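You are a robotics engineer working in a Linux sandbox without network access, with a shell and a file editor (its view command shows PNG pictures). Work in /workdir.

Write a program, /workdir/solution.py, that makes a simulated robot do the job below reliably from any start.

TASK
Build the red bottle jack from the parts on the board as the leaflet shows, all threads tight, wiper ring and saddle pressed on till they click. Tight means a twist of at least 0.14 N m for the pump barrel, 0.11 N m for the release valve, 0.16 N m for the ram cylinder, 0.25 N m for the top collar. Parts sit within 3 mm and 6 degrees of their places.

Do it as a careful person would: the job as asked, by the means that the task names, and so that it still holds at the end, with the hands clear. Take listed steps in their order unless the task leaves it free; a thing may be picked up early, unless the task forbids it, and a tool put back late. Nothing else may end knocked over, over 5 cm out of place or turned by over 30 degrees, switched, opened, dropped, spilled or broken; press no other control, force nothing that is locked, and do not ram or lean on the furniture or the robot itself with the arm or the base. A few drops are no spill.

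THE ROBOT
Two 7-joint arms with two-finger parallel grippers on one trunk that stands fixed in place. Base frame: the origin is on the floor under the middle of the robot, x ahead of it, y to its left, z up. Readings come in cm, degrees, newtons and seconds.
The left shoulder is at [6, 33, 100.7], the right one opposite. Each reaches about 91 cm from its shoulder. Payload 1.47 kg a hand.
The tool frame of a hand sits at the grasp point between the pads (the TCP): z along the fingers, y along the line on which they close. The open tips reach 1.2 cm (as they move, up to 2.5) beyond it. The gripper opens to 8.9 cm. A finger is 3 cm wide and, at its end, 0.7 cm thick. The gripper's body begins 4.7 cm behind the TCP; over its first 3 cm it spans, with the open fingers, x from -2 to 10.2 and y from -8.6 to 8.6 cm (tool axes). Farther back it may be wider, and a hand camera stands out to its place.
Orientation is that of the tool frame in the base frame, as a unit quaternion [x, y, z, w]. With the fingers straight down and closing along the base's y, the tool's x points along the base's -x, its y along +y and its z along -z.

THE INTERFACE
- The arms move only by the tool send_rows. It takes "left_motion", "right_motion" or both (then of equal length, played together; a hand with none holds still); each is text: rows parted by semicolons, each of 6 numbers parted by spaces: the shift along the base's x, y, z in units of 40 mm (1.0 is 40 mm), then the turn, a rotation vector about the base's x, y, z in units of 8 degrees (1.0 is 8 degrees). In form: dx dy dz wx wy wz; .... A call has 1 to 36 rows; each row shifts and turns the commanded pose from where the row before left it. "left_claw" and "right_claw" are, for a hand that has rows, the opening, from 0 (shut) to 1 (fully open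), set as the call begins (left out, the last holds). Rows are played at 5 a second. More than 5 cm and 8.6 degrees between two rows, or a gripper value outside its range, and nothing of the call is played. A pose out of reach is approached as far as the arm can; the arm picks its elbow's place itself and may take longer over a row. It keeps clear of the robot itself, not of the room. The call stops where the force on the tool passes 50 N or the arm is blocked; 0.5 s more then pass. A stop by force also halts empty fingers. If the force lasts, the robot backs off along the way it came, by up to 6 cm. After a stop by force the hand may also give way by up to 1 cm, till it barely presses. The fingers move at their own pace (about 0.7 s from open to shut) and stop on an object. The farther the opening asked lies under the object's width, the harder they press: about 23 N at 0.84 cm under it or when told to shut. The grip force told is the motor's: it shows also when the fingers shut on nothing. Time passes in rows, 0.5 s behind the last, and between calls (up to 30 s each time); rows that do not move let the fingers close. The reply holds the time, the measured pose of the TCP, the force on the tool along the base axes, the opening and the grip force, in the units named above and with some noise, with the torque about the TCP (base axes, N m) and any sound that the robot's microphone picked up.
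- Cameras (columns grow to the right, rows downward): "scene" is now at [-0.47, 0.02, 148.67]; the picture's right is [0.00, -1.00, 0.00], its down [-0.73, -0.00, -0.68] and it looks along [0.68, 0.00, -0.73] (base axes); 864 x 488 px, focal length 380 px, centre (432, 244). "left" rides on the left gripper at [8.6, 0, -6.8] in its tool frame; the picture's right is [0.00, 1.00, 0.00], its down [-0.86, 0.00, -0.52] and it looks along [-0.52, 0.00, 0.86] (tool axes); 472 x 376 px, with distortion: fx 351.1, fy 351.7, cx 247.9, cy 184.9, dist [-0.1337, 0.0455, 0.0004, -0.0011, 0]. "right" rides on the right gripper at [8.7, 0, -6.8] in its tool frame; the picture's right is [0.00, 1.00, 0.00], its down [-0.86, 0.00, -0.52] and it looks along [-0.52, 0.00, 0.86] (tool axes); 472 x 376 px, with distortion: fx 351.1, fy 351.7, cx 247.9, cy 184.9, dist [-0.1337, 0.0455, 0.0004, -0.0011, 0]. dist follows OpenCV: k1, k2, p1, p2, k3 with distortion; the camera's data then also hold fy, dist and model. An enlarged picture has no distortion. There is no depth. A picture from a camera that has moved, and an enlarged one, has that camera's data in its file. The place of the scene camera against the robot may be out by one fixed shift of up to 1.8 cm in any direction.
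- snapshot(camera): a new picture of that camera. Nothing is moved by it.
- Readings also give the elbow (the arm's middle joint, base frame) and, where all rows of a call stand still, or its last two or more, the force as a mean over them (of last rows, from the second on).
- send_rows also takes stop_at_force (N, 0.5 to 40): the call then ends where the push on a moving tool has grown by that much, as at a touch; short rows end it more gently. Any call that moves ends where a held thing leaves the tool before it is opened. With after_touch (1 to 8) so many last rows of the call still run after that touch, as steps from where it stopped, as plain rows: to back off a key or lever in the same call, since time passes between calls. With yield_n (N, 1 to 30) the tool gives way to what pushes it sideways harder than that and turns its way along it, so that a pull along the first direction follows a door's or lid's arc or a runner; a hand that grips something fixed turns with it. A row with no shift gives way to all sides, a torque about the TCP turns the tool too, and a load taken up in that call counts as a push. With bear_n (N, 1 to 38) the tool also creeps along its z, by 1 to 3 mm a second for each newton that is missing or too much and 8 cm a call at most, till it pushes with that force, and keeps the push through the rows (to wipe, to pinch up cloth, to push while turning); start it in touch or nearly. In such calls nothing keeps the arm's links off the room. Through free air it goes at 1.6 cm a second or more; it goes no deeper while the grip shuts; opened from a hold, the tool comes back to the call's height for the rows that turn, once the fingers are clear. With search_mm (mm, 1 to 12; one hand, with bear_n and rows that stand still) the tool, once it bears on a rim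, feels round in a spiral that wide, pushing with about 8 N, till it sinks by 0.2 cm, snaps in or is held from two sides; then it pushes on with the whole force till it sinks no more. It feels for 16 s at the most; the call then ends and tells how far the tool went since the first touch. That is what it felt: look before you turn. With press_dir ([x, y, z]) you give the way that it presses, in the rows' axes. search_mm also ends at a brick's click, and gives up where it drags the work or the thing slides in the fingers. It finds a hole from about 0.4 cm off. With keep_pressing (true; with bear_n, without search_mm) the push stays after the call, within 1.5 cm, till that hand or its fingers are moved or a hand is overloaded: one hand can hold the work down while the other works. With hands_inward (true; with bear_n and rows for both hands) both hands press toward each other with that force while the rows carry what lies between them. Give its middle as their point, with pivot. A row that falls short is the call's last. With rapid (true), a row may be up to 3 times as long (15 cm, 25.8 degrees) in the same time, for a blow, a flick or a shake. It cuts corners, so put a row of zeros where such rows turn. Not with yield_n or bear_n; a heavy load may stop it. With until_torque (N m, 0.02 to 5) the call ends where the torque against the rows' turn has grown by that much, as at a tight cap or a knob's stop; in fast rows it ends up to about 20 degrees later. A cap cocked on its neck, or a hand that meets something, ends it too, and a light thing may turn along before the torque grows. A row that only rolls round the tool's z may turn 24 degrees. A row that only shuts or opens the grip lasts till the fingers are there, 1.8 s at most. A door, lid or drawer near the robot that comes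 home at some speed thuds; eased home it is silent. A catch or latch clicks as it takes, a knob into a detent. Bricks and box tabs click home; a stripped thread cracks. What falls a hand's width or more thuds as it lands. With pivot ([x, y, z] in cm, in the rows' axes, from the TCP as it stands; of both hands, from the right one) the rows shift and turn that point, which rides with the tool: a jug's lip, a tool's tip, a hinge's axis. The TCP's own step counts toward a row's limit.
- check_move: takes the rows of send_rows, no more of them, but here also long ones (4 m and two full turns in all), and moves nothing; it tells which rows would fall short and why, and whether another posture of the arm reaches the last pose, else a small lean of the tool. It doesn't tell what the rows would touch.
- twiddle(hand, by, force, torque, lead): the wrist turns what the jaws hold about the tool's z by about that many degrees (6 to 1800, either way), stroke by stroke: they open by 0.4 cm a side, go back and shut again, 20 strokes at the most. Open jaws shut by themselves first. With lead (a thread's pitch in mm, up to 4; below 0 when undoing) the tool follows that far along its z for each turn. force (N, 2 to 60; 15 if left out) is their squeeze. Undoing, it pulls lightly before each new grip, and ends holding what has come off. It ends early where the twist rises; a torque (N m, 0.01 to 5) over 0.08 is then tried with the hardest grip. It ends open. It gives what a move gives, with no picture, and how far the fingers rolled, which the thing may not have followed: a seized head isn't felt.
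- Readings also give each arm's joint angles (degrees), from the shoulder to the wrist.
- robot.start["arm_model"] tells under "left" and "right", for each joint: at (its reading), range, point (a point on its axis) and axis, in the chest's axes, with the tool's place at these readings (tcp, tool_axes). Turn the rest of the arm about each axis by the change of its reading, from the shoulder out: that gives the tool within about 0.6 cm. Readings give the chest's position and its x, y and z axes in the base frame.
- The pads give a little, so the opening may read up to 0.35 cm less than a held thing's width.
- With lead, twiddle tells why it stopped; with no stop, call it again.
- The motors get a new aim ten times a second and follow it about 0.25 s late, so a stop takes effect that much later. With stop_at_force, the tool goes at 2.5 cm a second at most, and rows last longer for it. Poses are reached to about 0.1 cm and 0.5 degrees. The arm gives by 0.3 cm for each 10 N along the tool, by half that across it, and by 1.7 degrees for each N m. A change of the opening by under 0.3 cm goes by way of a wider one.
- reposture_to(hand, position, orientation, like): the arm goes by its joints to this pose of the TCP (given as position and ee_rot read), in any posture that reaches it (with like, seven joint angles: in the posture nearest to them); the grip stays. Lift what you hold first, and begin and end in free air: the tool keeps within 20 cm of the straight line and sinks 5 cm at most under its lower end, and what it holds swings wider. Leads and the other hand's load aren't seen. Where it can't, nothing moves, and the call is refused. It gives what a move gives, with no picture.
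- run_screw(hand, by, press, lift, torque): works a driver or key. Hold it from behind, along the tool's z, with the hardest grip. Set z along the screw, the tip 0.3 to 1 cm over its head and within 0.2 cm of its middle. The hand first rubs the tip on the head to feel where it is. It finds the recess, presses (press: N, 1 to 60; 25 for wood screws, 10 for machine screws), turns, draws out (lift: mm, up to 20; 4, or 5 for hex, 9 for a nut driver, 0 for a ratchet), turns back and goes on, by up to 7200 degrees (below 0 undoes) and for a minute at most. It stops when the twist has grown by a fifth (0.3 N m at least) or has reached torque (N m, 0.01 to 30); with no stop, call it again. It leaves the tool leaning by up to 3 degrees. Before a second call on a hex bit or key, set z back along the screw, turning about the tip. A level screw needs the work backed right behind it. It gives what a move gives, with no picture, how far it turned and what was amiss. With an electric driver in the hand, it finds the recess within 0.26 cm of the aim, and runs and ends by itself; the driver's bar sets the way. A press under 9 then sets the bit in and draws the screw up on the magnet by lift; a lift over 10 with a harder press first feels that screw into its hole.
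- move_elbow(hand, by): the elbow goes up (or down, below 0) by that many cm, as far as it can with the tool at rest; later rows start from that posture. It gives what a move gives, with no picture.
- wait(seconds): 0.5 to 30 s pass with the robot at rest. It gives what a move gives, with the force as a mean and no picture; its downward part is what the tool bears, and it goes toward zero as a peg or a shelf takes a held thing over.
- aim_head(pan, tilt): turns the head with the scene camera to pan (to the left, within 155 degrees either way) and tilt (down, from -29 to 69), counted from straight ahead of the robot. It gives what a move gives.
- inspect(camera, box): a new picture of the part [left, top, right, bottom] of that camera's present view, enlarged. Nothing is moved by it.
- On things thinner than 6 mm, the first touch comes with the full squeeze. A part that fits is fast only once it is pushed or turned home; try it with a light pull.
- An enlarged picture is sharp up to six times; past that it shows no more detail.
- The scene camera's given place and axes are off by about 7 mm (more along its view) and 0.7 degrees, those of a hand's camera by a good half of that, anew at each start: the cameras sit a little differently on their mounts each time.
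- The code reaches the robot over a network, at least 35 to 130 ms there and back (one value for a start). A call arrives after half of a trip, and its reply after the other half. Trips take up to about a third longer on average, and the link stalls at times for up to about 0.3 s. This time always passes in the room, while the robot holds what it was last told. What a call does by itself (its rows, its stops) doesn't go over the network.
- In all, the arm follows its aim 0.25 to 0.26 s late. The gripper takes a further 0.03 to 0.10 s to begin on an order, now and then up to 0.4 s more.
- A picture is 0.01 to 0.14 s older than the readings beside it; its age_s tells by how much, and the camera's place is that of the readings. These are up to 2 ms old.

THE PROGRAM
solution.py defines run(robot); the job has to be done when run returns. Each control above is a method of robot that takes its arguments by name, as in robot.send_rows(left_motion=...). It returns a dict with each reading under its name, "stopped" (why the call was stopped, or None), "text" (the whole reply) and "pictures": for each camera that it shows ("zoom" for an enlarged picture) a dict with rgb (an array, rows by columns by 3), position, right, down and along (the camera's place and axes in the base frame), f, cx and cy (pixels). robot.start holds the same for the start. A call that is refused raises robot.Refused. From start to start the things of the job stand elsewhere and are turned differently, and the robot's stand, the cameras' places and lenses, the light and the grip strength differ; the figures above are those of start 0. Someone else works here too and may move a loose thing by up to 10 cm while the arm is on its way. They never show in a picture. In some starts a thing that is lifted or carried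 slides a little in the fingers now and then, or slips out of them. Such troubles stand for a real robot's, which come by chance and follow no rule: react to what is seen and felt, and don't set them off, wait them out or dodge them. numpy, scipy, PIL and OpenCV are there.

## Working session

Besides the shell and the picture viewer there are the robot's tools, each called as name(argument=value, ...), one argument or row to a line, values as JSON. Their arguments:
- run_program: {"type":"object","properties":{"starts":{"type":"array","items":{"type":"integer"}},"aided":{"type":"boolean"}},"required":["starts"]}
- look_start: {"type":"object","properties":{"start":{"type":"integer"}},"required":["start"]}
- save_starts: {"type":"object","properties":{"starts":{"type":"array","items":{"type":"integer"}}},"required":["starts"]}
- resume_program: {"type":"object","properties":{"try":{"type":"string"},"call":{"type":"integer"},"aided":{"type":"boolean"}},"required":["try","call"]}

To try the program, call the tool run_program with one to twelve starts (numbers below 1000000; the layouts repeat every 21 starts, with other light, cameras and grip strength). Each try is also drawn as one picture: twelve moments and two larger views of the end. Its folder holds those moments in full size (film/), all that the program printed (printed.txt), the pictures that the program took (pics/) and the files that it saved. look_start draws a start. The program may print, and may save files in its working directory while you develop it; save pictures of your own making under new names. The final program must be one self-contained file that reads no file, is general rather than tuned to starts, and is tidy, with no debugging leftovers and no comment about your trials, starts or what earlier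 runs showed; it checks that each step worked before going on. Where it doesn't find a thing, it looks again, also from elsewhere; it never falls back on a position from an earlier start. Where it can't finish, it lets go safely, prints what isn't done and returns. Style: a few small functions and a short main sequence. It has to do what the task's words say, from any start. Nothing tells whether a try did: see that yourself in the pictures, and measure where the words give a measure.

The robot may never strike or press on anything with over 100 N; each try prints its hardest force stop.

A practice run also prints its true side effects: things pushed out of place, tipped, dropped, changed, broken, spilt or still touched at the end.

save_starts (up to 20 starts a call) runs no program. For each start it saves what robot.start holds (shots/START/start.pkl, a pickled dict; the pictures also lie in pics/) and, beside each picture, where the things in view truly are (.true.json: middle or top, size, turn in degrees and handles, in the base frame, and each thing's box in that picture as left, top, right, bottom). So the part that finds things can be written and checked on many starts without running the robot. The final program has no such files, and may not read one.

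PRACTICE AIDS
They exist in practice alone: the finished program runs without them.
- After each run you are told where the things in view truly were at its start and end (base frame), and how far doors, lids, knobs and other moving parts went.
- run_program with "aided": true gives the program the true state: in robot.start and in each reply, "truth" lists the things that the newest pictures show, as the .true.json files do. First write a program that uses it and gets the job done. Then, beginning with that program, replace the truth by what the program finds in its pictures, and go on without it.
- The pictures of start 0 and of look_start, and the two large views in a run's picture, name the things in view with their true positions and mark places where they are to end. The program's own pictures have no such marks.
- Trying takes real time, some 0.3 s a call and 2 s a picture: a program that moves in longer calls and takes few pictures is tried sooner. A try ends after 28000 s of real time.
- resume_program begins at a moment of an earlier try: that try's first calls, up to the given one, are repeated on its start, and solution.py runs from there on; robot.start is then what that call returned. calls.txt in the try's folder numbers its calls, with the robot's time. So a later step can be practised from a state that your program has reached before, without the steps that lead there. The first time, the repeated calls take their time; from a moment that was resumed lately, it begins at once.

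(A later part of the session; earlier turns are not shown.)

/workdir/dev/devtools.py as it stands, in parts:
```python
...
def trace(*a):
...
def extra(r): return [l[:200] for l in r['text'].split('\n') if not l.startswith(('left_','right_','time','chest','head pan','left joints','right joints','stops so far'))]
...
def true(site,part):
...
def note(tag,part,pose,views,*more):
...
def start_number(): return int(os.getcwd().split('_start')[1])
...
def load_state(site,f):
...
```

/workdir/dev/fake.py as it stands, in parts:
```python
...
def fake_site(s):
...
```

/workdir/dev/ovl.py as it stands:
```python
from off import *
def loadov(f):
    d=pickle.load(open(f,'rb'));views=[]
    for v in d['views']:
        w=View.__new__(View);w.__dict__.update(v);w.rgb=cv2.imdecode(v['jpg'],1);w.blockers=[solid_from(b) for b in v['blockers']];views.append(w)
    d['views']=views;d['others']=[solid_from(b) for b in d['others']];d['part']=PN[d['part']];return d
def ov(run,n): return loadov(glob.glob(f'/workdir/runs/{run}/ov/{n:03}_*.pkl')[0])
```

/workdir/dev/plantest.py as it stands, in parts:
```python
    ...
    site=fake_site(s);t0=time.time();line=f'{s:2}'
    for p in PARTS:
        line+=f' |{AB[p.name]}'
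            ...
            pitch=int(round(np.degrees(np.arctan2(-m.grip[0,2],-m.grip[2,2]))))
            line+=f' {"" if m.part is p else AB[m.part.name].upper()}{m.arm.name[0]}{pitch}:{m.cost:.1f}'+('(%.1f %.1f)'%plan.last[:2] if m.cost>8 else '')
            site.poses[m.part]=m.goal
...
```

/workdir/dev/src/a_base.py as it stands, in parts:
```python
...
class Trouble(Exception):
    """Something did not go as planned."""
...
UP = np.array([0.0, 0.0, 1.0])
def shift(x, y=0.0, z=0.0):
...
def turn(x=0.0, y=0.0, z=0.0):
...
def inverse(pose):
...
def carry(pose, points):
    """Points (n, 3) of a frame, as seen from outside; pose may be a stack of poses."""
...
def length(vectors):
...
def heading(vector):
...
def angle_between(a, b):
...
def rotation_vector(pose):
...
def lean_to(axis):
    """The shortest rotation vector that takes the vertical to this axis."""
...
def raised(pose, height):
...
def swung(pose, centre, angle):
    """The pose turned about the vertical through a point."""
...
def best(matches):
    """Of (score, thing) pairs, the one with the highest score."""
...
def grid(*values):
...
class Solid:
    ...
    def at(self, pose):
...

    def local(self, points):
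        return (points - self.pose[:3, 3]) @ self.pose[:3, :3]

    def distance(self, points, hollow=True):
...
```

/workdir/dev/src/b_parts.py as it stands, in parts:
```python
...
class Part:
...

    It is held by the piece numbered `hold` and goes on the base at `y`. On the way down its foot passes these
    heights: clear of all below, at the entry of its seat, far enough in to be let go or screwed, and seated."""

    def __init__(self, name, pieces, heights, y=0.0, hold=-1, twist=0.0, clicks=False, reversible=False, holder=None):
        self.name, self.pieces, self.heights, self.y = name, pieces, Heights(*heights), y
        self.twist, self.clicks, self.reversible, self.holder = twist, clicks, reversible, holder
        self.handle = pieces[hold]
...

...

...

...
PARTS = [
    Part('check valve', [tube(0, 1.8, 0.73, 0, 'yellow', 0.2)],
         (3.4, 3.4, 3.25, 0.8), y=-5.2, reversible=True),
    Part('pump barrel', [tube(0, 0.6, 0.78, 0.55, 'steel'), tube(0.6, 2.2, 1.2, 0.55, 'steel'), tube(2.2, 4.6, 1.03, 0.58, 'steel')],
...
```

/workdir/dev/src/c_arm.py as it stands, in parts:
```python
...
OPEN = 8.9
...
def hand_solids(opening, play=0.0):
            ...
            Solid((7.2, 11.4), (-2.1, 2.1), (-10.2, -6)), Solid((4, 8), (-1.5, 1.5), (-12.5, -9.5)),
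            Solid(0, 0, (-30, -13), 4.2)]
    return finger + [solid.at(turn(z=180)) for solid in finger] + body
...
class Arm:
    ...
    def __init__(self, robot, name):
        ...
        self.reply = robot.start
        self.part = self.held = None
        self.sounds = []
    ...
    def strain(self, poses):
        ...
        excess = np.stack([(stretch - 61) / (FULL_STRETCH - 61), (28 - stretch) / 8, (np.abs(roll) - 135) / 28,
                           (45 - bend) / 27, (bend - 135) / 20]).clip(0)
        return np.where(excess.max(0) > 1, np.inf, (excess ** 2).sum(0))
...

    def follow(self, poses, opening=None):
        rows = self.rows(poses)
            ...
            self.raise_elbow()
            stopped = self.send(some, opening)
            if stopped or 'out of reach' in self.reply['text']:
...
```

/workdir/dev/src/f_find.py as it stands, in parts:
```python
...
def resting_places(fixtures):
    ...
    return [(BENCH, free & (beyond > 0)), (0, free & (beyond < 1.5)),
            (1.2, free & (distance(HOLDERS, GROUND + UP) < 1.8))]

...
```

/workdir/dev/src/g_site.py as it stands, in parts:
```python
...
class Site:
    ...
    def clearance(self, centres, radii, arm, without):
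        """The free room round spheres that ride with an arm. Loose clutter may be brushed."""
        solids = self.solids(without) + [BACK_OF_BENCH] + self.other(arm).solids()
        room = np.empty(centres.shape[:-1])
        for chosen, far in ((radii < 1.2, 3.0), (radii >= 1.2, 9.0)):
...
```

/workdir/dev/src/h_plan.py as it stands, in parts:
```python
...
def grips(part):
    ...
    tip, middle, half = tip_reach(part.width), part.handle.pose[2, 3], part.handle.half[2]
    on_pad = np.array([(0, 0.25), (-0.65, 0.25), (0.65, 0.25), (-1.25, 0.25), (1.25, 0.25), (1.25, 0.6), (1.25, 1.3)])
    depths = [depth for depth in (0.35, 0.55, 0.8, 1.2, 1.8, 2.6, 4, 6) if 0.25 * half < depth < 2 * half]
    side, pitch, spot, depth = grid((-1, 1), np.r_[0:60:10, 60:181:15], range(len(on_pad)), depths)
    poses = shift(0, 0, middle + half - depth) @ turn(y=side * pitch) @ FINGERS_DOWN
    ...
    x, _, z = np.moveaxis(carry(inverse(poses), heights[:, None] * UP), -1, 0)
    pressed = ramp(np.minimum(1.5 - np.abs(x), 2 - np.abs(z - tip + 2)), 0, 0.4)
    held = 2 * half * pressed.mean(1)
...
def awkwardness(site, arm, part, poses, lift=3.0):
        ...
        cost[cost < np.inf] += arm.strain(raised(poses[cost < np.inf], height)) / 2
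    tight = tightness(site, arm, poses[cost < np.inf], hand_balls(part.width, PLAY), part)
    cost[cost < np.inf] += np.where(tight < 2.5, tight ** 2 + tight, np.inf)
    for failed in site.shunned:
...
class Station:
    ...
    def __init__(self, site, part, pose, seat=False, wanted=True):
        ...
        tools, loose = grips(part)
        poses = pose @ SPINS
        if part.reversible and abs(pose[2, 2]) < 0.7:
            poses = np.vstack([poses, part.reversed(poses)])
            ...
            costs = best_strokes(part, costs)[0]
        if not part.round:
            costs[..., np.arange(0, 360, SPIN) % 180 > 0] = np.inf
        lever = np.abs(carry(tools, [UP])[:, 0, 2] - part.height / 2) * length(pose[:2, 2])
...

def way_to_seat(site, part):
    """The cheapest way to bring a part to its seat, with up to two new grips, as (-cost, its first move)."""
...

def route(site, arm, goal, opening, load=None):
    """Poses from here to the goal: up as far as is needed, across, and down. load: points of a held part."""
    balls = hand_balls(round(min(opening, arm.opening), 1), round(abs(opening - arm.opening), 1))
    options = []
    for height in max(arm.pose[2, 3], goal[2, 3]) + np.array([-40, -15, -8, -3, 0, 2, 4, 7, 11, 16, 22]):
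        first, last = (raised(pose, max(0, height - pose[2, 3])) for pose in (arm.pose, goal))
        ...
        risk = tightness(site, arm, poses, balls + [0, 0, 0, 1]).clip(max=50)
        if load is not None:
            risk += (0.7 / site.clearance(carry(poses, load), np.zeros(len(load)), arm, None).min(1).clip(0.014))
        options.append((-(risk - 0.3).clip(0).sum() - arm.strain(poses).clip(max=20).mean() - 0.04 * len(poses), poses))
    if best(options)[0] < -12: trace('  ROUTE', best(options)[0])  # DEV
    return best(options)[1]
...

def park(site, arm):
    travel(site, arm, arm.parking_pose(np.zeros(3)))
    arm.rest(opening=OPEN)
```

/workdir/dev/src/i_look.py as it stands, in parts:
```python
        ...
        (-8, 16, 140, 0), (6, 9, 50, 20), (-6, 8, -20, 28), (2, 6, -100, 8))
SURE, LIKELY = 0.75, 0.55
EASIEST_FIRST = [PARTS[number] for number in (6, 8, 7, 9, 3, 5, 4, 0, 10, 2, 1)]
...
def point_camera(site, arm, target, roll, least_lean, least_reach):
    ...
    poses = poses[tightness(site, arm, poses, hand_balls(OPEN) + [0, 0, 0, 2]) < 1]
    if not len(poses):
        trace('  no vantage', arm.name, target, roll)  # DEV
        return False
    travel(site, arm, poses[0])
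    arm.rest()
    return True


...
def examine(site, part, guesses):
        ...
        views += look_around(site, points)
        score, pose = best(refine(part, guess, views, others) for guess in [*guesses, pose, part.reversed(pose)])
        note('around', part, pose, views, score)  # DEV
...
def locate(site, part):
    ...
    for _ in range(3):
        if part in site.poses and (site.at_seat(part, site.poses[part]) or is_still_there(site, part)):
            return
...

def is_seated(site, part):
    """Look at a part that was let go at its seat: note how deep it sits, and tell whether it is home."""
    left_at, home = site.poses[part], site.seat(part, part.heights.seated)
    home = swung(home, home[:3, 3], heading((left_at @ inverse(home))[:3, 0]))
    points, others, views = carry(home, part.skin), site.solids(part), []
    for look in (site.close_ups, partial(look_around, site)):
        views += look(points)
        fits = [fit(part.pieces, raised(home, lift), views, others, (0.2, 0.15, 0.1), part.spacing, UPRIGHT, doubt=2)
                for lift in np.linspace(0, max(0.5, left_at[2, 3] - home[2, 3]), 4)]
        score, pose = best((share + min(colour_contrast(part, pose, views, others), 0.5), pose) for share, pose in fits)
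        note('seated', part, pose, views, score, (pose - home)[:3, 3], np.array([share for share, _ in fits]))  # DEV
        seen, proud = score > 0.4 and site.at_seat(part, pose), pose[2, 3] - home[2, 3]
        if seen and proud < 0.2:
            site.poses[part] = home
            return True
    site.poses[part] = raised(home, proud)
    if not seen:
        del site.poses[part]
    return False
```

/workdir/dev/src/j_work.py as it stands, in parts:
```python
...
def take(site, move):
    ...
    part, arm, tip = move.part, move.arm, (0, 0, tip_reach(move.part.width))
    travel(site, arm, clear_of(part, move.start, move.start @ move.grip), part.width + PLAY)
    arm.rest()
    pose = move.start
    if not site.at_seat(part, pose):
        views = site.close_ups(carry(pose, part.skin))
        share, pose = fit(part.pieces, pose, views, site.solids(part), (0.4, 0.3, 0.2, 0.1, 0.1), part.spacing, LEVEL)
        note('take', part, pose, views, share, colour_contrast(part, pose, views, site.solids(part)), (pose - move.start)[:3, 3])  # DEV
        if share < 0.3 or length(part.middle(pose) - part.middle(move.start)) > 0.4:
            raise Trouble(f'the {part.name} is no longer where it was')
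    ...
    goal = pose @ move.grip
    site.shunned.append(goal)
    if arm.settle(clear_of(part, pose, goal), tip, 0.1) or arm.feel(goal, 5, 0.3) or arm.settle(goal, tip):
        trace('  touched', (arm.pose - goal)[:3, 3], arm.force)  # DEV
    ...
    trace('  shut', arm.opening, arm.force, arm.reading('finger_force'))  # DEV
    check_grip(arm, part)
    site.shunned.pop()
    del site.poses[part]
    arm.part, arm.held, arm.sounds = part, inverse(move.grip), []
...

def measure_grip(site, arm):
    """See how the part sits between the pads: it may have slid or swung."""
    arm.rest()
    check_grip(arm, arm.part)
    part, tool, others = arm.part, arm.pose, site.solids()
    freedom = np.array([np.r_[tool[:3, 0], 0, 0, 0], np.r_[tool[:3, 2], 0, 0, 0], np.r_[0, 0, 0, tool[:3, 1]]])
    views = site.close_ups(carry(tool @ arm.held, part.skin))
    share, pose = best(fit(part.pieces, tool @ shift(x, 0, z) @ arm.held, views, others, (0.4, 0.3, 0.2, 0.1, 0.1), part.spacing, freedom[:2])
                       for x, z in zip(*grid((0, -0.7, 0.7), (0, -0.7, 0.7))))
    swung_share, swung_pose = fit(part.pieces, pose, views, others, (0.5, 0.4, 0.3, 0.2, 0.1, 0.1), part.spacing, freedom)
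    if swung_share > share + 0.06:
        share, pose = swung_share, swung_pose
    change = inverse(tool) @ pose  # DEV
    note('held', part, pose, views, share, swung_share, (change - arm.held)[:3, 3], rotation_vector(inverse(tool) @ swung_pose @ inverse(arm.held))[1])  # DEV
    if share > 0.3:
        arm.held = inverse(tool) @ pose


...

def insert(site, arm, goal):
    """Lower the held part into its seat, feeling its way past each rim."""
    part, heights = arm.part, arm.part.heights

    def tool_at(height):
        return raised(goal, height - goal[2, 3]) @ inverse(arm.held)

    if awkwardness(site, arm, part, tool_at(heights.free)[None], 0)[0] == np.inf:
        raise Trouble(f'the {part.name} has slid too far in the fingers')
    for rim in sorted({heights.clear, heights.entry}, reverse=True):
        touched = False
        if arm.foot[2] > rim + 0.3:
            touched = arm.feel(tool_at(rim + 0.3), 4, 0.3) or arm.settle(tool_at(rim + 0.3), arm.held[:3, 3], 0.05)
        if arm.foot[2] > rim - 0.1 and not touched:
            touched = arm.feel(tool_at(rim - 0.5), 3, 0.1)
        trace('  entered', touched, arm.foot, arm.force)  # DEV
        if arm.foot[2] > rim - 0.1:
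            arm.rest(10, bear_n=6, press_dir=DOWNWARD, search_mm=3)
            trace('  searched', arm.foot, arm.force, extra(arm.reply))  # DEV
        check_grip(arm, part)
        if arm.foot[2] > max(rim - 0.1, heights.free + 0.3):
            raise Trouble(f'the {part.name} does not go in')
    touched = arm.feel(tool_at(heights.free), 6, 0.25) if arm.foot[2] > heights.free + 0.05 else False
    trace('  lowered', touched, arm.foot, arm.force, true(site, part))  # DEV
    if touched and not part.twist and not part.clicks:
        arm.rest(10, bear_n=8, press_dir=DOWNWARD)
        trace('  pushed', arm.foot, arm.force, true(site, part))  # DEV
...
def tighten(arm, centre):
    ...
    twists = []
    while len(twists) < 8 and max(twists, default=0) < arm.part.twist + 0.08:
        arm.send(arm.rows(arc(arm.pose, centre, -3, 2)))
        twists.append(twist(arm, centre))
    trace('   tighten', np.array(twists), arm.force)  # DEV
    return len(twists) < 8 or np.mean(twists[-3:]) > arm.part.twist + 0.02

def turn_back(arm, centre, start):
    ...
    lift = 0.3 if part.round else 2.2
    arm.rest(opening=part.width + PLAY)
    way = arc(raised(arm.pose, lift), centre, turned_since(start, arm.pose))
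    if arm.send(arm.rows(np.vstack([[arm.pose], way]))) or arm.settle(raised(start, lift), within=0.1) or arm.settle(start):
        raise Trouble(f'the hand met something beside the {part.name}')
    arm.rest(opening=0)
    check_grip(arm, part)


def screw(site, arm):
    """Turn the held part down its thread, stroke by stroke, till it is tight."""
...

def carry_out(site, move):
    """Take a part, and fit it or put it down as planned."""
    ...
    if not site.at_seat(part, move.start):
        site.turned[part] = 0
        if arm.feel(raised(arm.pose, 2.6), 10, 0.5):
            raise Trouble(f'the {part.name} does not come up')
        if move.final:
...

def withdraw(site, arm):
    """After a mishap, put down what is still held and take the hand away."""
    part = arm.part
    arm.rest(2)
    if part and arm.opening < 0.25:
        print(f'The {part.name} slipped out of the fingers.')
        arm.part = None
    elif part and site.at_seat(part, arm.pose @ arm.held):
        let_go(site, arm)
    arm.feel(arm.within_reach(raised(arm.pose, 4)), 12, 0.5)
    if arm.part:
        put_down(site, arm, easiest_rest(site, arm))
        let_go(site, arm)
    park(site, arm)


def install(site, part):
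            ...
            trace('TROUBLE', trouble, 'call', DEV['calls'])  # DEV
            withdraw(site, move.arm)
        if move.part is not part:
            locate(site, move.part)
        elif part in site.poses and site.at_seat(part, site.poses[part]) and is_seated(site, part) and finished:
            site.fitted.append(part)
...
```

```bash
cd /workdir/dev
cat > sub.py <<'EOF'
def sub(f,a,b):
    f='/workdir/dev/'+f;s=open(f).read(); assert s.count(a)>=1,(f,a); open(f,'w').write(s.replace(a,b))
def subdef(f,name,new):
    import re
    f='/workdir/dev/'+f;s=open(f).read();m=re.search(r'^( *)def '+name+r'\(.*?\n(?=\n*(?:(?!\1 )\S|\1\S|\Z))',s,re.S|re.M);assert m,name
    open(f,'w').write(s[:m.start()]+new.strip('\n')+'\n'+s[m.end():] if new.strip() else s[:m.start()]+s[m.end():].lstrip('\n'))
EOF
python - <<'EOF'
from sub import *
sub('src/c_arm.py',"Solid(0, 0, (-30, -13), 4.2)]","Solid((-5.7, -2.5), (-1.9, 1.9), (-12.4, -8.1)), Solid(0, 0, (-30, -13), 4.4)]")
sub('src/c_arm.py',"(45 - bend) / 27","(55 - bend) / 25")
sub('src/b_parts.py',"""[tube(0, 1.8, 0.73, 0, 'yellow', 0.2)],
         (3.4, 3.4, 3.25, 0.8), y=-5.2, reversible=True)""","""[tube(0.26, 0.38, 0.75, 0, 'yellow', 0), tube(1.42, 1.54, 0.75, 0, 'yellow', 0),
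                         tube(0, 1.8, 0.74, 0, 'yellow', 0.2)],
         (3.4, 3.4, 2.9, 0.8), y=-5.2, drops=(0, 0.35, 0.6, 0.9), reversible=True)""")
sub('src/b_parts.py',"twist=0.0, clicks=False, reversible","twist=0.0, clicks=False, drops=(0,), reversible")
sub('src/b_parts.py',"self.twist, self.clicks, self.reversible, self.holder = twist, clicks, reversible, holder","self.twist, self.clicks, self.drops, self.reversible, self.holder = twist, clicks, drops, reversible, holder")
sub('src/b_parts.py','''screwed, and seated."""''','''screwed, and seated.
    Where the hand has too little room, it may be let go higher by one of the `drops`."""''')
subdef('src/g_site.py','at_seat','''
    def is_over_seat(self, part, pose):
        return length((pose - self.seat(part, 0))[:2, 3]) < 0.35 and angle_between(pose[:3, 2], UP) < 6

    def is_engaged(self, part, pose):
        """Whether a part is so far in that it only needs turning or pressing."""
        return bool(part.twist or part.clicks) and self.is_over_seat(part, pose) and pose[2, 3] < part.heights.free + 0.35
''')
sub('src/g_site.py',"self.other(arm).solids()\n","[solid.grown(3) for solid in self.other(arm).solids()]\n")
sub('src/a_base.py','''    def local(self''','''    def grown(self, margin):
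        return Solid(*np.outer(self.half + margin * UP, (-1, 1)), self.radius + margin).at(self.pose)

    def local(self''')
sub('src/h_plan.py',"        poses = pose @ SPINS\n","        poses = np.vstack([raised(pose, drop) @ SPINS for drop in (part.drops if seat else [0])])\n")
sub('src/h_plan.py',"        if not part.round:\n","        if seat:\n            costs += 2 * (poses[:, 2, 3] - pose[2, 3])\n        if not part.round:\n")
sub('src/h_plan.py',"site.at_seat(part, pose)","site.is_engaged(part, pose)")
sub('src/h_plan.py','''def route(site, arm, goal, opening, load=None):
    """Poses from here to the goal: up as far as is needed, across, and down. load: points of a held part."""
    balls = hand_balls(round(min(opening, arm.opening), 1), round(abs(opening - arm.opening), 1))
    options = []
''','''def route(site, arm, goal):
    """Poses from here to the goal: up as far as is needed, across, and down."""
    balls, options = hand_balls(round(arm.opening, 1)), []
''')
sub('src/h_plan.py','''        if load is not None:
            risk += (0.7 / site.clearance(carry(poses, load), np.zeros(len(load)), arm, None).min(1).clip(0.014))
''','''        if arm.part:
            load = carry(poses @ arm.held, arm.part.skin)
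            risk += 0.7 / site.clearance(load, np.zeros(load.shape[1]), arm, None).min(1).clip(0.014)
''')
sub('src/h_plan.py',"< -12: trace","< -25: trace")
subdef('src/h_plan.py','travel','''
def travel(site, arm, goal):
    poses = route(site, arm, goal)
    if not arm.can_follow(poses):
        raise Trouble(f'the {arm.name} arm finds no way to its goal')
    arm.follow(poses)
''')
subdef('src/h_plan.py','park','''
def park(site, arm):
    travel(site, arm, arm.parking_pose(np.zeros(3)))
    arm.rest(opening=OPEN)
''')
sub('src/h_plan.py','''def way_to_seat(''','''def easiest_rest(site, arm):
    """Where to put the held part down, with the grip as it is."""
    poses = np.reshape([rest @ SPINS for rest in rests(site, arm.part)], (-1, 4, 4))
    cost = awkwardness(site, arm, arm.part, poses @ inverse(arm.held))
    if not np.isfinite(cost).any():
        raise Trouble(f'there is no room to put the {arm.part.name} down')
    return poses[cost.argmin()]


def way_to_seat(''')
subdef('src/f_find.py','refine','''
def match(part, guess, views, others, reaches, freedom=np.eye(6), doubt=6.0):
    """Fit a part from a guess; gives (a score in which edges and colours count, the pose)."""
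    share, pose = fit(part.pieces, guess, views, others, reaches, part.spacing, freedom, doubt)
    return share + min(colour_contrast(part, pose, views, others), 0.5), pose


def refine(part, guess, views, others):
    """Match a part at rest: it has to touch something, and most likely stands upright or lies level."""
    score, pose = match(part, guess, views, others, (0.5, 0.4, 0.3, 0.2, 0.15, 0.1))
    squared_score, squared = match(part, square(part, pose), views, others, (0.2, 0.15, 0.1), UPRIGHT)
    score, pose = best([(score, pose), (squared_score + 0.05, squared)])
    gap = distance(others, carry(pose, part.skin)).min()
    return score - 0.5 * ramp(abs(gap), 0.15, 0.7), pose
''')
sub('src/i_look.py',"SURE, LIKELY = 0.75, 0.55","SURE, LIKELY = 0.85, 0.68")
sub('src/i_look.py','''    if not len(poses):
        trace('  no vantage', arm.name, target, roll)  # DEV
        return False
    travel(site, arm, poses[0])
    arm.rest()
    return True
''','''    for pose in poses[:1]:
        way = route(site, arm, pose)
        if arm.can_follow(way):
            arm.follow(way)
            arm.rest()
            return True
    trace('  no vantage', arm.name, target, roll, len(poses))  # DEV
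    return False
''')
sub('src/i_look.py',"[*guesses, pose, part.reversed(pose)])","[*guesses, *pose @ shift(0, 0, (-0.3, 0, 0.3)), part.reversed(pose)])")
sub('src/i_look.py',"site.at_seat(part, site.poses[part]) or","site.is_engaged(part, site.poses[part]) or")
subdef('src/i_look.py','is_seated','''
def is_seated(site, part):
    """Look at a part that was let go at its seat: note where it is now, and tell whether it is home."""
    left_at, home = site.poses[part], site.seat(part, part.heights.seated)
    home = swung(home, home[:3, 3], heading((left_at @ inverse(home))[:3, 0]))
    guesses = raised(home, np.arange(0, max(left_at[2, 3] - home[2, 3], 0) + 0.7, 0.3))
    points, others, views = carry(home, part.skin), site.solids(part), []
    for look, freedom in ((site.close_ups, UPRIGHT), (partial(look_around, site), np.eye(6))):
        views += look(points)
        score, pose = best(match(part, guess, views, others, (0.2, 0.15, 0.1), freedom, doubt=2) for guess in guesses)
        note('seated', part, pose, views, score, (pose - home)[:3, 3])  # DEV
        if score > LIKELY and length(carry(pose - home, part.ends))[1] < 0.25:
            site.place(part, home)
            return True
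    site.place(part, pose)
    if score < LIKELY:
        del site.poses[part]
    return False
''')
sub('src/j_work.py','''    travel(site, arm, clear_of(part, move.start, move.start @ move.grip), part.width + PLAY)
    arm.rest()
    pose = move.start
    if not site.at_seat(part, pose):
        views = site.close_ups(carry(pose, part.skin))
        share, pose = fit(part.pieces, pose, views, site.solids(part), (0.4, 0.3, 0.2, 0.1, 0.1), part.spacing, LEVEL)
        note('take', part, pose, views, share, colour_contrast(part, pose, views, site.solids(part)), (pose - move.start)[:3, 3])  # DEV
        if share < 0.3 or''','''    arm.rest(opening=part.width + PLAY)
    travel(site, arm, clear_of(part, move.start, move.start @ move.grip))
    arm.rest()
    pose = move.start
    if not site.is_engaged(part, pose):
        views = site.close_ups(carry(pose, part.skin))
        score, pose = match(part, pose, views, site.solids(part), (0.3, 0.2, 0.15, 0.1, 0.1), LEVEL)
        note('take', part, pose, views, score, (pose - move.start)[:3, 3])  # DEV
        if score < 0.55 or''')
sub('src/j_work.py',"    site.shunned.append(goal)\n","")
sub('src/j_work.py',"    site.shunned.pop()\n","")
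subdef('src/j_work.py','measure_grip','''
def measure_grip(site, arm):
    """See how the part sits between the pads: it may have slid or swung."""
    arm.rest()
    check_grip(arm, arm.part)
    part, tool, others = arm.part, arm.pose, site.solids()
    freedom = np.array([np.r_[tool[:3, 0], 0, 0, 0], np.r_[tool[:3, 2], 0, 0, 0], np.r_[0, 0, 0, tool[:3, 1]]])
    views = site.close_ups(carry(tool @ arm.held, part.skin))
    share, pose = best(fit(part.pieces, guess, views, others, (0.4, 0.3, 0.2, 0.1, 0.1), part.spacing, freedom[:2])
                       for guess in tool @ shift(*grid((0, -0.7, 0.7), 0, (0, -0.7, 0.7))) @ arm.held)
    swung_share, swung_pose = fit(part.pieces, pose, views, others, (0.5, 0.4, 0.3, 0.2, 0.1, 0.1), part.spacing, freedom)
    share, pose = best([(share, pose), (swung_share - 0.06, swung_pose)])
    change = inverse(tool) @ pose  # DEV
    note('held', part, pose, views, share, swung_share, (change - arm.held)[:3, 3], rotation_vector(inverse(tool) @ swung_pose @ inverse(arm.held))[1])  # DEV
    if share > 0.3 and length(carry(pose - tool @ arm.held, part.skin)).max() > 0.2:
        arm.held = inverse(tool) @ pose
''')
subdef('src/j_work.py','insert','''
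def insert(site, arm, goal):
    """Bring the held part over its seat and lower it in, feeling its way past each rim."""
    part, heights, bottom = arm.part, arm.part.heights, max(goal[2, 3], arm.part.heights.free)

    def tool_at(height):
        return raised(goal, max(height, bottom) - goal[2, 3]) @ inverse(arm.held)

    bring(site, arm, raised(goal, heights.clear + 1.5 - goal[2, 3]))
    if awkwardness(site, arm, part, tool_at(bottom + 0.15)[None], 0)[0] == np.inf:
        raise Trouble(f'the {part.name} has slid too far in the fingers')
    for rim in sorted({heights.clear, heights.entry}, reverse=True):
        touched = (arm.feel(tool_at(rim + 0.3), 4, 0.3) or arm.settle(tool_at(rim + 0.3), arm.held[:3, 3], 0.05)
                   or arm.feel(tool_at(rim - 0.5), 3, 0.1))
        trace('  entered', touched, arm.foot, arm.force)  # DEV
        if touched and arm.foot[2] > rim - 0.2:
            arm.rest(10, bear_n=6, press_dir=DOWNWARD, search_mm=3)
            trace('  searched', arm.foot, arm.force, extra(arm.reply))  # DEV
        check_grip(arm, part)
        if arm.foot[2] > max(rim - 0.1, bottom + 0.3):
            raise Trouble(f'the {part.name} does not go in')
    if arm.foot[2] > bottom + 0.15 and arm.feel(tool_at(bottom), 6, 0.25) and arm.foot[2] > bottom + 0.3:
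        arm.rest(10, bear_n=8, press_dir=DOWNWARD, search_mm=2)
        trace('  pushed', arm.foot, arm.force, extra(arm.reply))  # DEV
    trace('  lowered', arm.foot, arm.force, true(site, part))  # DEV
''')
subdef('src/j_work.py','carry_out','''
def lift(site, arm):
    """Raise the held part out of its holder or its seat."""
    deep = site.is_over_seat(arm.part, arm.pose @ arm.held) * (arm.part.heights.clear - arm.foot[2])
    if arm.feel(raised(arm.pose, max(2.6, deep + 0.6)), 10, 0.5):
        raise Trouble(f'the {arm.part.name} does not come up')


def carry_out(site, move):
    """Take a part, and fit it or put it down as planned."""
    part, arm = move.part, move.arm
    trace(part.name, arm.name, 'pitch', np.degrees(np.arctan2(-move.grip[0, 2], -move.grip[2, 2])), move.cost, move.final, 't', DEV['t'], 'call', DEV['calls'])  # DEV
    take(site, move)
    if not site.is_engaged(part, move.start):
        lift(site, arm)
        (insert if move.final else put_down)(site, arm, move.goal)
    if move.final and part.twist:
        screw(site, arm)
    if move.final and part.clicks:
        press(arm)
    let_go(site, arm)
    park(site, arm)
''')
subdef('src/j_work.py','withdraw','''
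def withdraw(site, arm):
    """After a mishap, put down what is still held and take the hand away."""
    arm.rest(2)
    if arm.part and arm.opening < 0.25:
        print(f'The {arm.part.name} slipped out of the fingers.')
        arm.part = None
    if not arm.part:
        arm.feel(arm.within_reach(raised(arm.pose, 4)), 10, 0.5)
    elif not site.is_engaged(arm.part, arm.pose @ arm.held):
        lift(site, arm)
        put_down(site, arm, easiest_rest(site, arm))
    if arm.part:
        let_go(site, arm)
    park(site, arm)
''')
sub('src/j_work.py','''            withdraw(site, move.arm)
''','''            site.shunned.append((move.goal if move.arm.part else move.start) @ move.grip)
            withdraw(site, move.arm)
''')
sub('src/j_work.py',"elif part in site.poses and site.at_seat(part, site.poses[part]) and is_seated(site, part) and finished:","elif finished and is_seated(site, part):")
sub('src/j_work.py','''    check_grip(arm, part)
    del site.poses[part]''','''    if not holds(arm, part):
        arm.rest(2, opening=max(part.width, arm.opening) + PLAY)
        raise Trouble(f'the fingers did not close on the {part.name}')
    del site.poses[part]''')
subdef('src/j_work.py','check_grip','''
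def holds(arm, part):
    return abs(arm.opening - part.width + 0.1) < 0.35


def check_grip(arm, part):
    if not holds(arm, part):
        raise Trouble(f'the {part.name} is not in the fingers as it should be')
''')
s=open('plantest.py').read().replace("for p in PARTS:","for p in PARTS[:int(os.environ.get('N',11))]:").replace("{m.cost:.1f}'","{m.cost:.1f}'+('@%.1f'%m.goal[2,3] if p is PARTS[0] and m.final else '')");open('plantest.py','w').write(s)
EOF
grep -n at_seat src/*.py; export OMP_NUM_THREADS=1; (timeout 570 python plantest.py 2 5 9 10 8 0 > /tmp/p1.txt 2>&1 &) ; timeout 570 python plantest.py 13 16 12 18 7 3 19 > /tmp/p2.txt 2>&1; sleep 60; cat /tmp/p1.txt /tmp/p2.txt
```

```text
 2 |chk r-90:4.8 l-75:9.5@3.8(1.3 1.6) |bar l-10:3.6 |plu l0:2.2 |rel l0:3.0 |cyl l0:2.4 |sea l-50:4.7 |tan l-10:2.1 |ram l-10:2.2 |col l0:3.7 |wip l0:4.5 |sad l-10:2.8 192
 5 |chk r10:6.0@2.9 |bar r10:3.6 |plu r0:2.2 |rel CYLl0:2.0 l0:3.0 |cyl l0:2.4 |sea l-50:4.7 |tan l0:2.0 |ram l-10:2.1 |col r0:4.2 |wip l0:4.5 |sad l-10:2.8 41
 9 |chk r10:6.0@2.9 |bar l-30:4.3 |plu r-10:2.3 |rel l0:3.0 |cyl l-20:3.3 |sea l-50:4.7 |tan l-20:2.2 |ram l-30:2.5 |col l-40:6.0 |wip l-20:5.0 |sad l-20:2.9 18
13 |chk l75:3.5 r10:6.2@2.9 |bar l-10:3.9 |plu r-10:2.3 |rel l-20:3.3 |cyl l0:2.4 |sea l-50:4.7 |tan l60:3.8 |ram l-20:2.3 |col r-20:4.9 |wip l-10:4.9 |sad r-30:3.7 47
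16 |chk r0:5.8@2.9 |bar r-105:3.1 r30:6.9 |plu r0:2.2 |rel r0:3.2 |cyl r-20:3.3 |sea r-50:4.7 |tan l-30:2.5 |ram r-20:2.3 |col r-20:5.2 |wip r-10:4.9 |sad XX(2.8 1.4) 36
12 |chk l-10:3.2@2.9 |bar r90:3.2 l-30:5.8 |plu r90:5.8 r-75:4.6 |rel l0:3.0 |cyl l-20:3.3 |sea l-50:4.7 |tan l-20:2.2 |ram l-30:2.5 |col l-30:5.6 |wip l-20:5.0 |sad r-75:4.6 49
18 |chk l0:3.1@2.9 |bar l-20:3.3 |plu l0:2.2 |rel l0:3.0 |cyl l0:2.4 |sea l-50:4.7 |tan l60:3.8 |ram l0:2.1 |col l0:3.7 |wip l0:4.5 |sad XX(2.4 1.4) 28
 7 |chk r-10:3.2@2.9 |bar l-10:3.6 |plu r-90:5.0 |rel l0:3.0 |cyl l-10:2.5 |sea l-50:4.7 |tan l-10:2.1 |ram l-10:2.2 |col l-30:5.1 |wip l0:4.5 |sad r-20:2.9 16
 3 |chk r-10:3.2@2.9 |bar r0:3.5 |plu r0:2.2 |rel r0:3.2 |cyl l60:4.5 r0:2.5 |sea r-50:4.7 |tan r-20:2.3 |ram r-20:2.3 |col r-20:5.2 |wip r-10:4.9 |sad r-20:2.9 17
19 |chk r-10:3.2@2.9 |bar l-30:4.4 |plu r-10:2.3 |rel l0:3.0 |cyl l-20:3.3 |sea l-50:4.7 |tan l60:3.5 |ram l-30:2.5 |col l-30:5.6 |wip l-20:5.0 |sad l-20:2.9 14
```

```bash
cd /workdir/dev && cat /tmp/p1.txt | tail -3; cat > t.py <<'EOF'
from fake import *
s,k=int(sys.argv[1]),int(sys.argv[2]);site=fake_site(s);p=PARTS[k]
for q in PARTS[:k]: site.poses[q]=site.seat(q,q.heights.seated);site.fitted.append(q)
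G,loose=grips(p);pitch=np.rint(np.degrees(np.arctan2(-G[:,0,2],-G[:,2,2]))).astype(int);t0=time.time()
S=[Station(site,p,site.poses[p]),Station(site,p,site.seat(p,p.heights.free),seat=True)];print(len(G),time.time()-t0,p.middle(site.poses[p]),site.poses[p][:3,2])
U=np.unique(pitch);print('pitch',*['%5d'%u for u in U]);print('loose',*['%5.1f'%loose[pitch==u].min() for u in U])
for n,c in(('start',S[0].cost),('seat ',S[1].cost),('both ',S[0].cost+S[1].cost)): print(n,*['%5.1f'%c[:,pitch==u].min() for u in U])
EOF
export OMP_NUM_THREADS=1; python t.py 16 10; python t.py 2 0;python t.py 5 0
```

```text
 5 |chk r10:6.0@2.9 |bar r10:3.6 |plu r0:2.2 |rel CYLl0:2.0 l0:3.0 |cyl l0:2.4 |sea l-50:4.7 |tan l0:2.0 |ram l-10:2.1 |col r0:4.2 |wip l0:4.5 |sad l-10:2.8 41
 9 |chk r10:6.0@2.9 |bar l-30:4.3 |plu r-10:2.3 |rel l0:3.0 |cyl l-20:3.3 |sea l-50:4.7 |tan l-20:2.2 |ram l-30:2.5 |col l-40:6.0 |wip l-20:5.0 |sad l-20:2.9 18
10 |chk r0:3.1@2.9 |bar r0:3.3 |plu l-75:4.2 |rel l-10:10.6(1.2 8.7) |cyl l0:2.4 |sea l-50:4.7 |tan l-10:2.1 |ram l-20:2.3 |col r-30:5.5 |wip l-10:4.9 |sad r-30:3.8 23
568 0.9626171588897705 [-5.9 32.7 -0.3] [-0.  0. -1.]
pitch  -180  -165  -150  -135  -120  -105   -90   -75   -60   -50   -40   -30   -20   -10     0    10    20    30    40    50    60    75    90   105   120   135   150   165   180
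loose   1.2   1.1   1.1   1.1   1.1   1.1   1.1   1.0   1.0   0.9   0.9   0.9   1.0   1.0   1.0   1.0   1.0   0.9   0.9   0.9   1.0   1.0   1.1   1.1   1.1   1.1   1.1   1.1   1.2
start   inf   3.0   3.3   inf   inf   inf   inf   inf   inf   inf   inf   inf   inf   inf   inf   inf   inf   inf   inf   inf   inf   inf   inf   inf   3.6   2.9   3.3   2.8   inf
seat    inf   inf   inf   inf   inf   4.0   3.4   2.8   2.3   2.0   1.8   1.6   1.5   1.4   inf   1.5   1.5   1.6   1.8   2.0   2.3   2.8   3.4   4.0   inf   inf   inf   inf   inf
both    inf   inf   inf   inf   inf   inf   inf   inf   inf   inf   inf   inf   inf   inf   inf   inf   inf   inf   inf   inf   inf   inf   inf   inf   inf   inf   inf   inf   inf
784 8.682718753814697 [  9.2 -14.7  -0.7] [-1.   -0.08  0.  ]
pitch  -180  -165  -150  -135  -120  -105   -90   -75   -60   -50   -40   -30   -20   -10     0    10    20    30    40    50    60    75    90   105   120   135   150   165   180
loose   0.5   0.5   0.5   0.5   0.5   0.6   0.7   0.6   0.6   0.6   0.6   0.6   0.6   0.6   0.6   0.6   0.6   0.6   0.6   0.6   0.6   0.6   0.7   0.6   0.5   0.5   0.5   0.5   0.5
start   inf   inf   inf   inf   inf   2.7   3.2   4.0   inf   inf   inf   inf   inf   inf   inf   inf   inf   inf   inf   inf   inf   2.9   4.2   4.1   inf   inf   inf   inf   inf
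seat    inf   inf   inf   inf   inf   inf   inf   3.0   2.5   2.2   2.0   1.8   1.8   1.6   1.6   1.6   1.8   1.8   2.0   2.4   4.8   inf   inf   inf   inf   inf   inf   inf   inf
both    inf   inf   inf   inf   inf   inf   inf   inf   inf   inf   inf   inf   inf   inf   inf   inf   inf   inf   inf   inf   inf   inf   inf   inf   inf   inf   inf   inf   inf
784 9.40676736831665 [-15.2  11.8  -0.7] [-1.   -0.05  0.  ]
pitch  -180  -165  -150  -135  -120  -105   -90   -75   -60   -50   -40   -30   -20   -10     0    10    20    30    40    50    60    75    90   105   120   135   150   165   180
loose   0.5   0.5   0.5   0.5   0.5   0.6   0.7   0.6   0.6   0.6   0.6   0.6   0.6   0.6   0.6   0.6   0.6   0.6   0.6   0.6   0.6   0.6   0.7   0.6   0.5   0.5   0.5   0.5   0.5
start   3.9   3.3   4.8   inf   inf   2.4   1.3   8.5   inf   inf   inf   inf   3.5   3.3   3.9   3.3   3.5   inf   inf   inf   inf   2.3   1.3   inf   inf   inf   4.8   3.3   3.9
seat    inf   inf   inf   inf   inf   inf   6.7   2.9   2.5   2.2   2.0   1.8   1.8   1.6   1.6   1.6   1.8   1.8   2.0   2.2   4.3   inf   inf   inf   inf   inf   inf   inf   inf
both    inf   inf   inf   inf   inf   inf  10.1   inf   inf   inf   inf   inf   6.6   6.0   6.2   6.0   6.6   inf   inf   inf   inf   inf   inf   inf   inf   inf   inf   inf   inf
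```

```bash
cd /workdir/dev && python - <<'EOF'
from sub import *
sub('src/h_plan.py',"on_pad = np.array([(0, 0.25), (-0.65, 0.25), (0.65, 0.25), (-1.25, 0.25), (1.25, 0.25), (1.25, 0.6), (1.25, 1.3)])",
"on_pad = np.array([(-1.25, 0.25), (-1.05, 0.45), (-0.65, 0.25), (0, 0.25), (0.65, 0.25), (1.25, 0.15), (1.25, 0.35), (1.25, 0.7), (1.25, 1.3)])")
sub('src/h_plan.py',"np.r_[0:60:10, 60:181:15]","np.r_[0:60:10, 60:181:15, 80, 85]")
sub('src/h_plan.py',"tip + 2)), 0, 0.4)","tip + 2)), 0, 0.3)")
sub('src/h_plan.py','''    tight = tightness(site, arm, poses[cost < np.inf], hand_balls(part.width, PLAY), part)
''','''    balls = hand_balls(part.width, PLAY)
    extremes = carry(poses[cost < np.inf], balls[:16:5, :3])
    cost[cost < np.inf] += np.where(distance(site.solids(part), extremes, 0.1).min(1) > 0.05, 0, np.inf)
    tight = tightness(site, arm, poses[cost < np.inf], balls, part)
''')
s=open('t.py').read()
s+='''print(len(hand_balls(p.width,PLAY)))
if len(sys.argv)>3:
  for r in list(rests(site,p))[3:7]: c=Station(site,p,r).cost;print('rest ',*['%5.1f'%c[:,pitch==u].min() for u in U],r[:3,3],r[:3,2])
'''
open('t.py','w').write(s.replace("'%5d'","'%4d'").replace("'%5.1f'","'%4.1f'"))
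EOF
export OMP_NUM_THREADS=1; python t.py 16 10 1| sed 's/inf/  ./g'; python t.py 2 0| sed 's/inf/  ./g';python t.py 5 0| sed 's/inf/  ./g'
```

```text
890 0.6582355499267578 [-5.9 32.7 -0.3] [-0.  0. -1.]
pitch -180 -165 -150 -135 -120 -105  -90  -85  -80  -75  -60  -50  -40  -30  -20  -10    0   10   20   30   40   50   60   75   80   85   90  105  120  135  150  165  180
loose  1.0  1.0  0.9  0.9  0.9  0.9  1.0  0.9  0.9  0.9  0.9  0.9  0.9  0.9  0.9  0.9  0.9  0.9  0.9  0.9  0.9  0.9  0.9  0.9  0.9  0.9  1.0  0.9  0.9  0.9  0.9  1.0  1.0
start    .  2.8  2.4    .    .    .    .    .    .    .    .    .    .    .    .    .    .    .    .    .    .    .    .    .    .    .    .    .  3.1  2.6  2.6  2.4    .
seat     .    .    .    .    .  4.0  3.3  3.1  2.9  2.7  2.3  2.0  1.8  1.6  1.4  1.4    .  1.4  1.4  1.6  1.8  2.0  2.3  2.7  2.9  3.1  3.3  4.0    .    .    .    .    .
both     .    .    .    .    .    .    .    .    .    .    .    .    .    .    .    .    .    .    .    .    .    .    .    .    .    .    .    .    .    .    .    .    .
119
rest     .    .    .    .  2.1  1.4  1.4  1.4  1.4  1.6    .    .    .    .    .    .    .    .    .    .    .    .    .    .    .    .    .    .    .    .    .    .    . [ -2.15 -23.     1.5 ] [1. 0. 0.]
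rest     .  2.8  2.3  1.9  1.9  1.4  1.4  1.4  1.4  1.4  2.6    .    .    .    .    .    .    .    .    .    .    .    .    .    .  2.4  2.3  2.0  1.9  1.9    .    .    . [ -8.15 -11.     1.5 ] [1. 0. 0.]
rest     .    .  2.5  2.0  1.6  1.4  1.4  2.1  6.2    .    .    .    .    .    .    .    .    .    .    .    .    .    .    .    .  3.1  2.3  2.1  1.6    .    .    .    . [ 0.85 22.    1.5 ] [1. 0. 0.]
rest     .    .    .  2.0  1.6  1.4  1.4  1.4  1.4  1.4  2.1    .    .    .    .    .    .    .    .    .    .    .  2.2  1.4  1.4  1.4  1.4  1.4  1.6  2.0    .    .    . [ -1.81 -23.81   1.5 ] [0.71 0.71 0.  ]
1192 6.069767475128174 [  9.2 -14.7  -0.7] [-1.   -0.08  0.  ]
pitch -180 -165 -150 -135 -120 -105  -90  -85  -80  -75  -60  -50  -40  -30  -20  -10    0   10   20   30   40   50   60   75   80   85   90  105  120  135  150  165  180
loose  0.5  0.5  0.5  0.5  0.5  0.5  0.5  0.5  0.5  0.5  0.6  0.6  0.6  0.6  0.6  0.6  0.6  0.6  0.6  0.6  0.6  0.6  0.6  0.5  0.5  0.5  0.5  0.5  0.5  0.5  0.5  0.5  0.5
start    .    .    .    .    .  3.2  3.1  3.7  3.8  3.8    .    .    .    .    .    .    .    .    .    .    .    .    .  2.6  2.0  2.0  4.0  4.1    .    .    .    .    .
seat     .    .    .    .    .    .    .    .  5.4  3.0  2.4  2.1  1.9  1.7  1.6  1.5  1.5  1.5  1.6  1.7  1.9  2.3  4.7    .    .    .    .    .    .    .    .    .    .
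both     .    .    .    .    .    .    .    .    .    .    .    .    .    .    .    .    .    .    .    .    .    .    .    .    .    .    .    .    .    .    .    .    .
125
1192 8.468838214874268 [-15.2  11.8  -0.7] [-1.   -0.05  0.  ]
pitch -180 -165 -150 -135 -120 -105  -90  -85  -80  -75  -60  -50  -40  -30  -20  -10    0   10   20   30   40   50   60   75   80   85   90  105  120  135  150  165  180
loose  0.5  0.5  0.5  0.5  0.5  0.5  0.5  0.5  0.5  0.5  0.6  0.6  0.6  0.6  0.6  0.6  0.6  0.6  0.6  0.6  0.6  0.6  0.6  0.5  0.5  0.5  0.5  0.5  0.5  0.5  0.5  0.5  0.5
start  3.8  3.1  3.2  3.2  3.6  2.5  1.3  2.1  5.8  8.3  3.9  3.0  3.2  3.2  3.2  3.1  3.8  3.1  3.2  3.2  3.2  3.0  3.9  2.1  1.8  1.5  1.2    .    .  3.2  3.2  3.1  3.8
seat     .    .    .    .    .    .  6.6  4.0  3.1  2.9  2.4  2.1  1.9  1.7  1.6  1.5  1.5  1.5  1.6  1.7  1.9  2.1  4.2    .    .    .    .    .    .    .    .    .    .
both     .    .    .    .    .    .  9.8  7.8 10.7    .    .  7.9  7.0  6.2  5.9  5.4  5.8  5.4  5.9  6.2  7.0  7.9    .    .    .    .    .    .    .    .    .    .    .
125
```

```bash
cd /workdir/dev && cp t.py st.py && python - <<'EOF'
from sub import *
subdef('src/h_plan.py','route','''
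def risk(site, arm, poses):
    """A cost for the length of a way, for what it passes closely and for how it strains the arm."""
    tight = tightness(site, arm, poses, hand_balls(round(arm.opening, 1)) + [0, 0, 0, 1]).clip(max=50)
    if arm.part:
        load = carry(poses @ arm.held, arm.part.skin)
        tight += 0.7 / site.clearance(load, np.zeros(load.shape[1]), arm, None).min(1).clip(0.014)
    return np.sum((tight - 0.3).clip(0) + 0.2 * arm.strain(poses).clip(max=20) + 0.04)


def route(site, arm, goal):
    """Poses from here to the goal: up as far as is needed, across, and down. A far leaning tool may cross upright."""
    ways, leans = [], [lean_to(-pose[:3, 2]) for pose in (arm.pose, goal)]
    for height in max(arm.pose[2, 3], goal[2, 3]) + np.array([-40, -22, -15, -8, -3, 0, 2, 4, 7, 11, 16, 22]):
        first, last = (raised(pose, max(0, height - pose[2, 3])) for pose in (arm.pose, goal))
        righted = [shift(*pose[:3, 3]) @ turn(*-0.7 * lean) @ shift(*-pose[:3, 3]) @ pose
                   for pose, lean in zip((first, last), leans) if length(lean) > 42]
        for stops in [[], righted][:1 + bool(righted)]:
            poses = arm.within_reach(arm.path([arm.pose, first, *stops, last, goal]))
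            ways.append(np.array([arm.pose, *poses[1:-1], goal]))
    if min(risk(site, arm, poses) for poses in ways) > 25: trace('  ROUTE', min(risk(site, arm, poses) for poses in ways))  # DEV
    return min(ways, key=partial(risk, site, arm))
''')
subdef('src/h_plan.py','park','''
def park(site, arm):
    """Take an empty hand to its parking pose, and untwist the arm if it has got into an odd posture."""
    goal = arm.parking_pose(np.zeros(3))
    try:
        travel(site, arm, goal)
    except Trouble:
        trace('PARK TROUBLE', DEV['calls'])  # DEV
        arm.feel(arm.within_reach(raised(arm.pose, max(0, 32 - arm.pose[2, 3]))), 10, 0.5)
        arm.reposture(goal)
    if arm.parked_joints is None:
        arm.parked_joints = arm.reading('joint angles')
    if np.abs(arm.reading('joint angles') - arm.parked_joints).max() > 75:
        arm.reposture(goal)
    arm.rest(opening=OPEN)
''')
sub('src/c_arm.py',"self.part = self.held = None","self.part = self.held = self.parked_joints = None")
sub('src/c_arm.py','''    def follow(self, poses, opening=None):''','''    def reposture(self, pose):
        pose = inverse(self.from_robot) @ pose
        joints = self.reading('joint angles') if self.parked_joints is None else self.parked_joints
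        trace('REPOSTURE', self.reading('joint angles'), joints)  # DEV
        self.listen(self.robot.reposture_to(hand=self.name, position=pose[:3, 3].tolist(), like=joints.tolist(),
                                            orientation=Rotation.from_matrix(pose[:3, :3]).as_quat().tolist()))

    def follow(self, poses):''')
sub('src/c_arm.py',"self.send(some, opening)","self.send(some)")
sub('src/f_find.py',"(1.2, free & (distance(HOLDERS, GROUND + UP) < 1.8))]","(1.2, free & (distance(HOLDERS, GROUND + UP) < 1.8)), (2, distance(BASE, GROUND + UP) < 0)]")
sub('src/j_work.py',"arc(arm.pose, centre, -3, 2)","arc(arm.pose, centre, -3 if arm.part.round else -1.5, 2)")
sub('src/j_work.py','''    while len(twists) < 8 and max(twists, default=0) < arm.part.twist + 0.08:
''','''    while len(twists) < 8 and max(twists, default=0) < arm.part.twist + 0.07:
''')
sub('src/j_work.py',"    return len(twists) < 8 or np.mean(twists[-3:]) > arm.part.twist + 0.02","    return max(twists) > arm.part.twist + 0.07 or np.mean(sorted(twists)[-3:]) > arm.part.twist + 0.025")
EOF
cat > /tmp/sol_strip.py <<'EOF'
def run(robot):
    robot=Spy(robot);site=DEV['site']=Site(robot);load_state(site,f'/workdir/dev/data/state{start_number()}.pkl')
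    for a in site.arms: park(site,a)
    part=PARTS[3 if start_number()!=1 else 1];locate(site,part);move=plan(site,part);arm=move.arm
    take(site,move);lift(site,arm)
    if start_number()==14:
        arm.held=arm.held@turn(y=9);globals()['measure_grip']=lambda *a:None
    site.turned[part]=0;insert(site,arm,move.goal)
    try: screw(site,arm)
    except Trouble as t: trace(t)
    centre=site.seat(part,0)[:3,3]
    for k in range(30):
        arm.send(arm.rows(arc(arm.pose,centre,-1.5,2)));t=twist(arm,centre);trace(k,heading(arm.pose[:3,1]),t,arm.opening,arm.force,true(site,part),DEV['truth']['jack base']['yaw'],DEV['truth']['jack base']['centre'])
    trace(DEV['truth'][part.name]);let_go(site,arm)
EOF
sed -i 's/^        lift(site, arm)\n        (insert/X/' src/j_work.py; python - <<'EOF'
from sub import *
sub('src/j_work.py',"""        lift(site, arm)
        (insert""","""        site.turned[part] = 0
        lift(site, arm)
        (insert""")
EOF
./build.sh /tmp/sol_strip.py
```

```text
1619 ../solution.py
```

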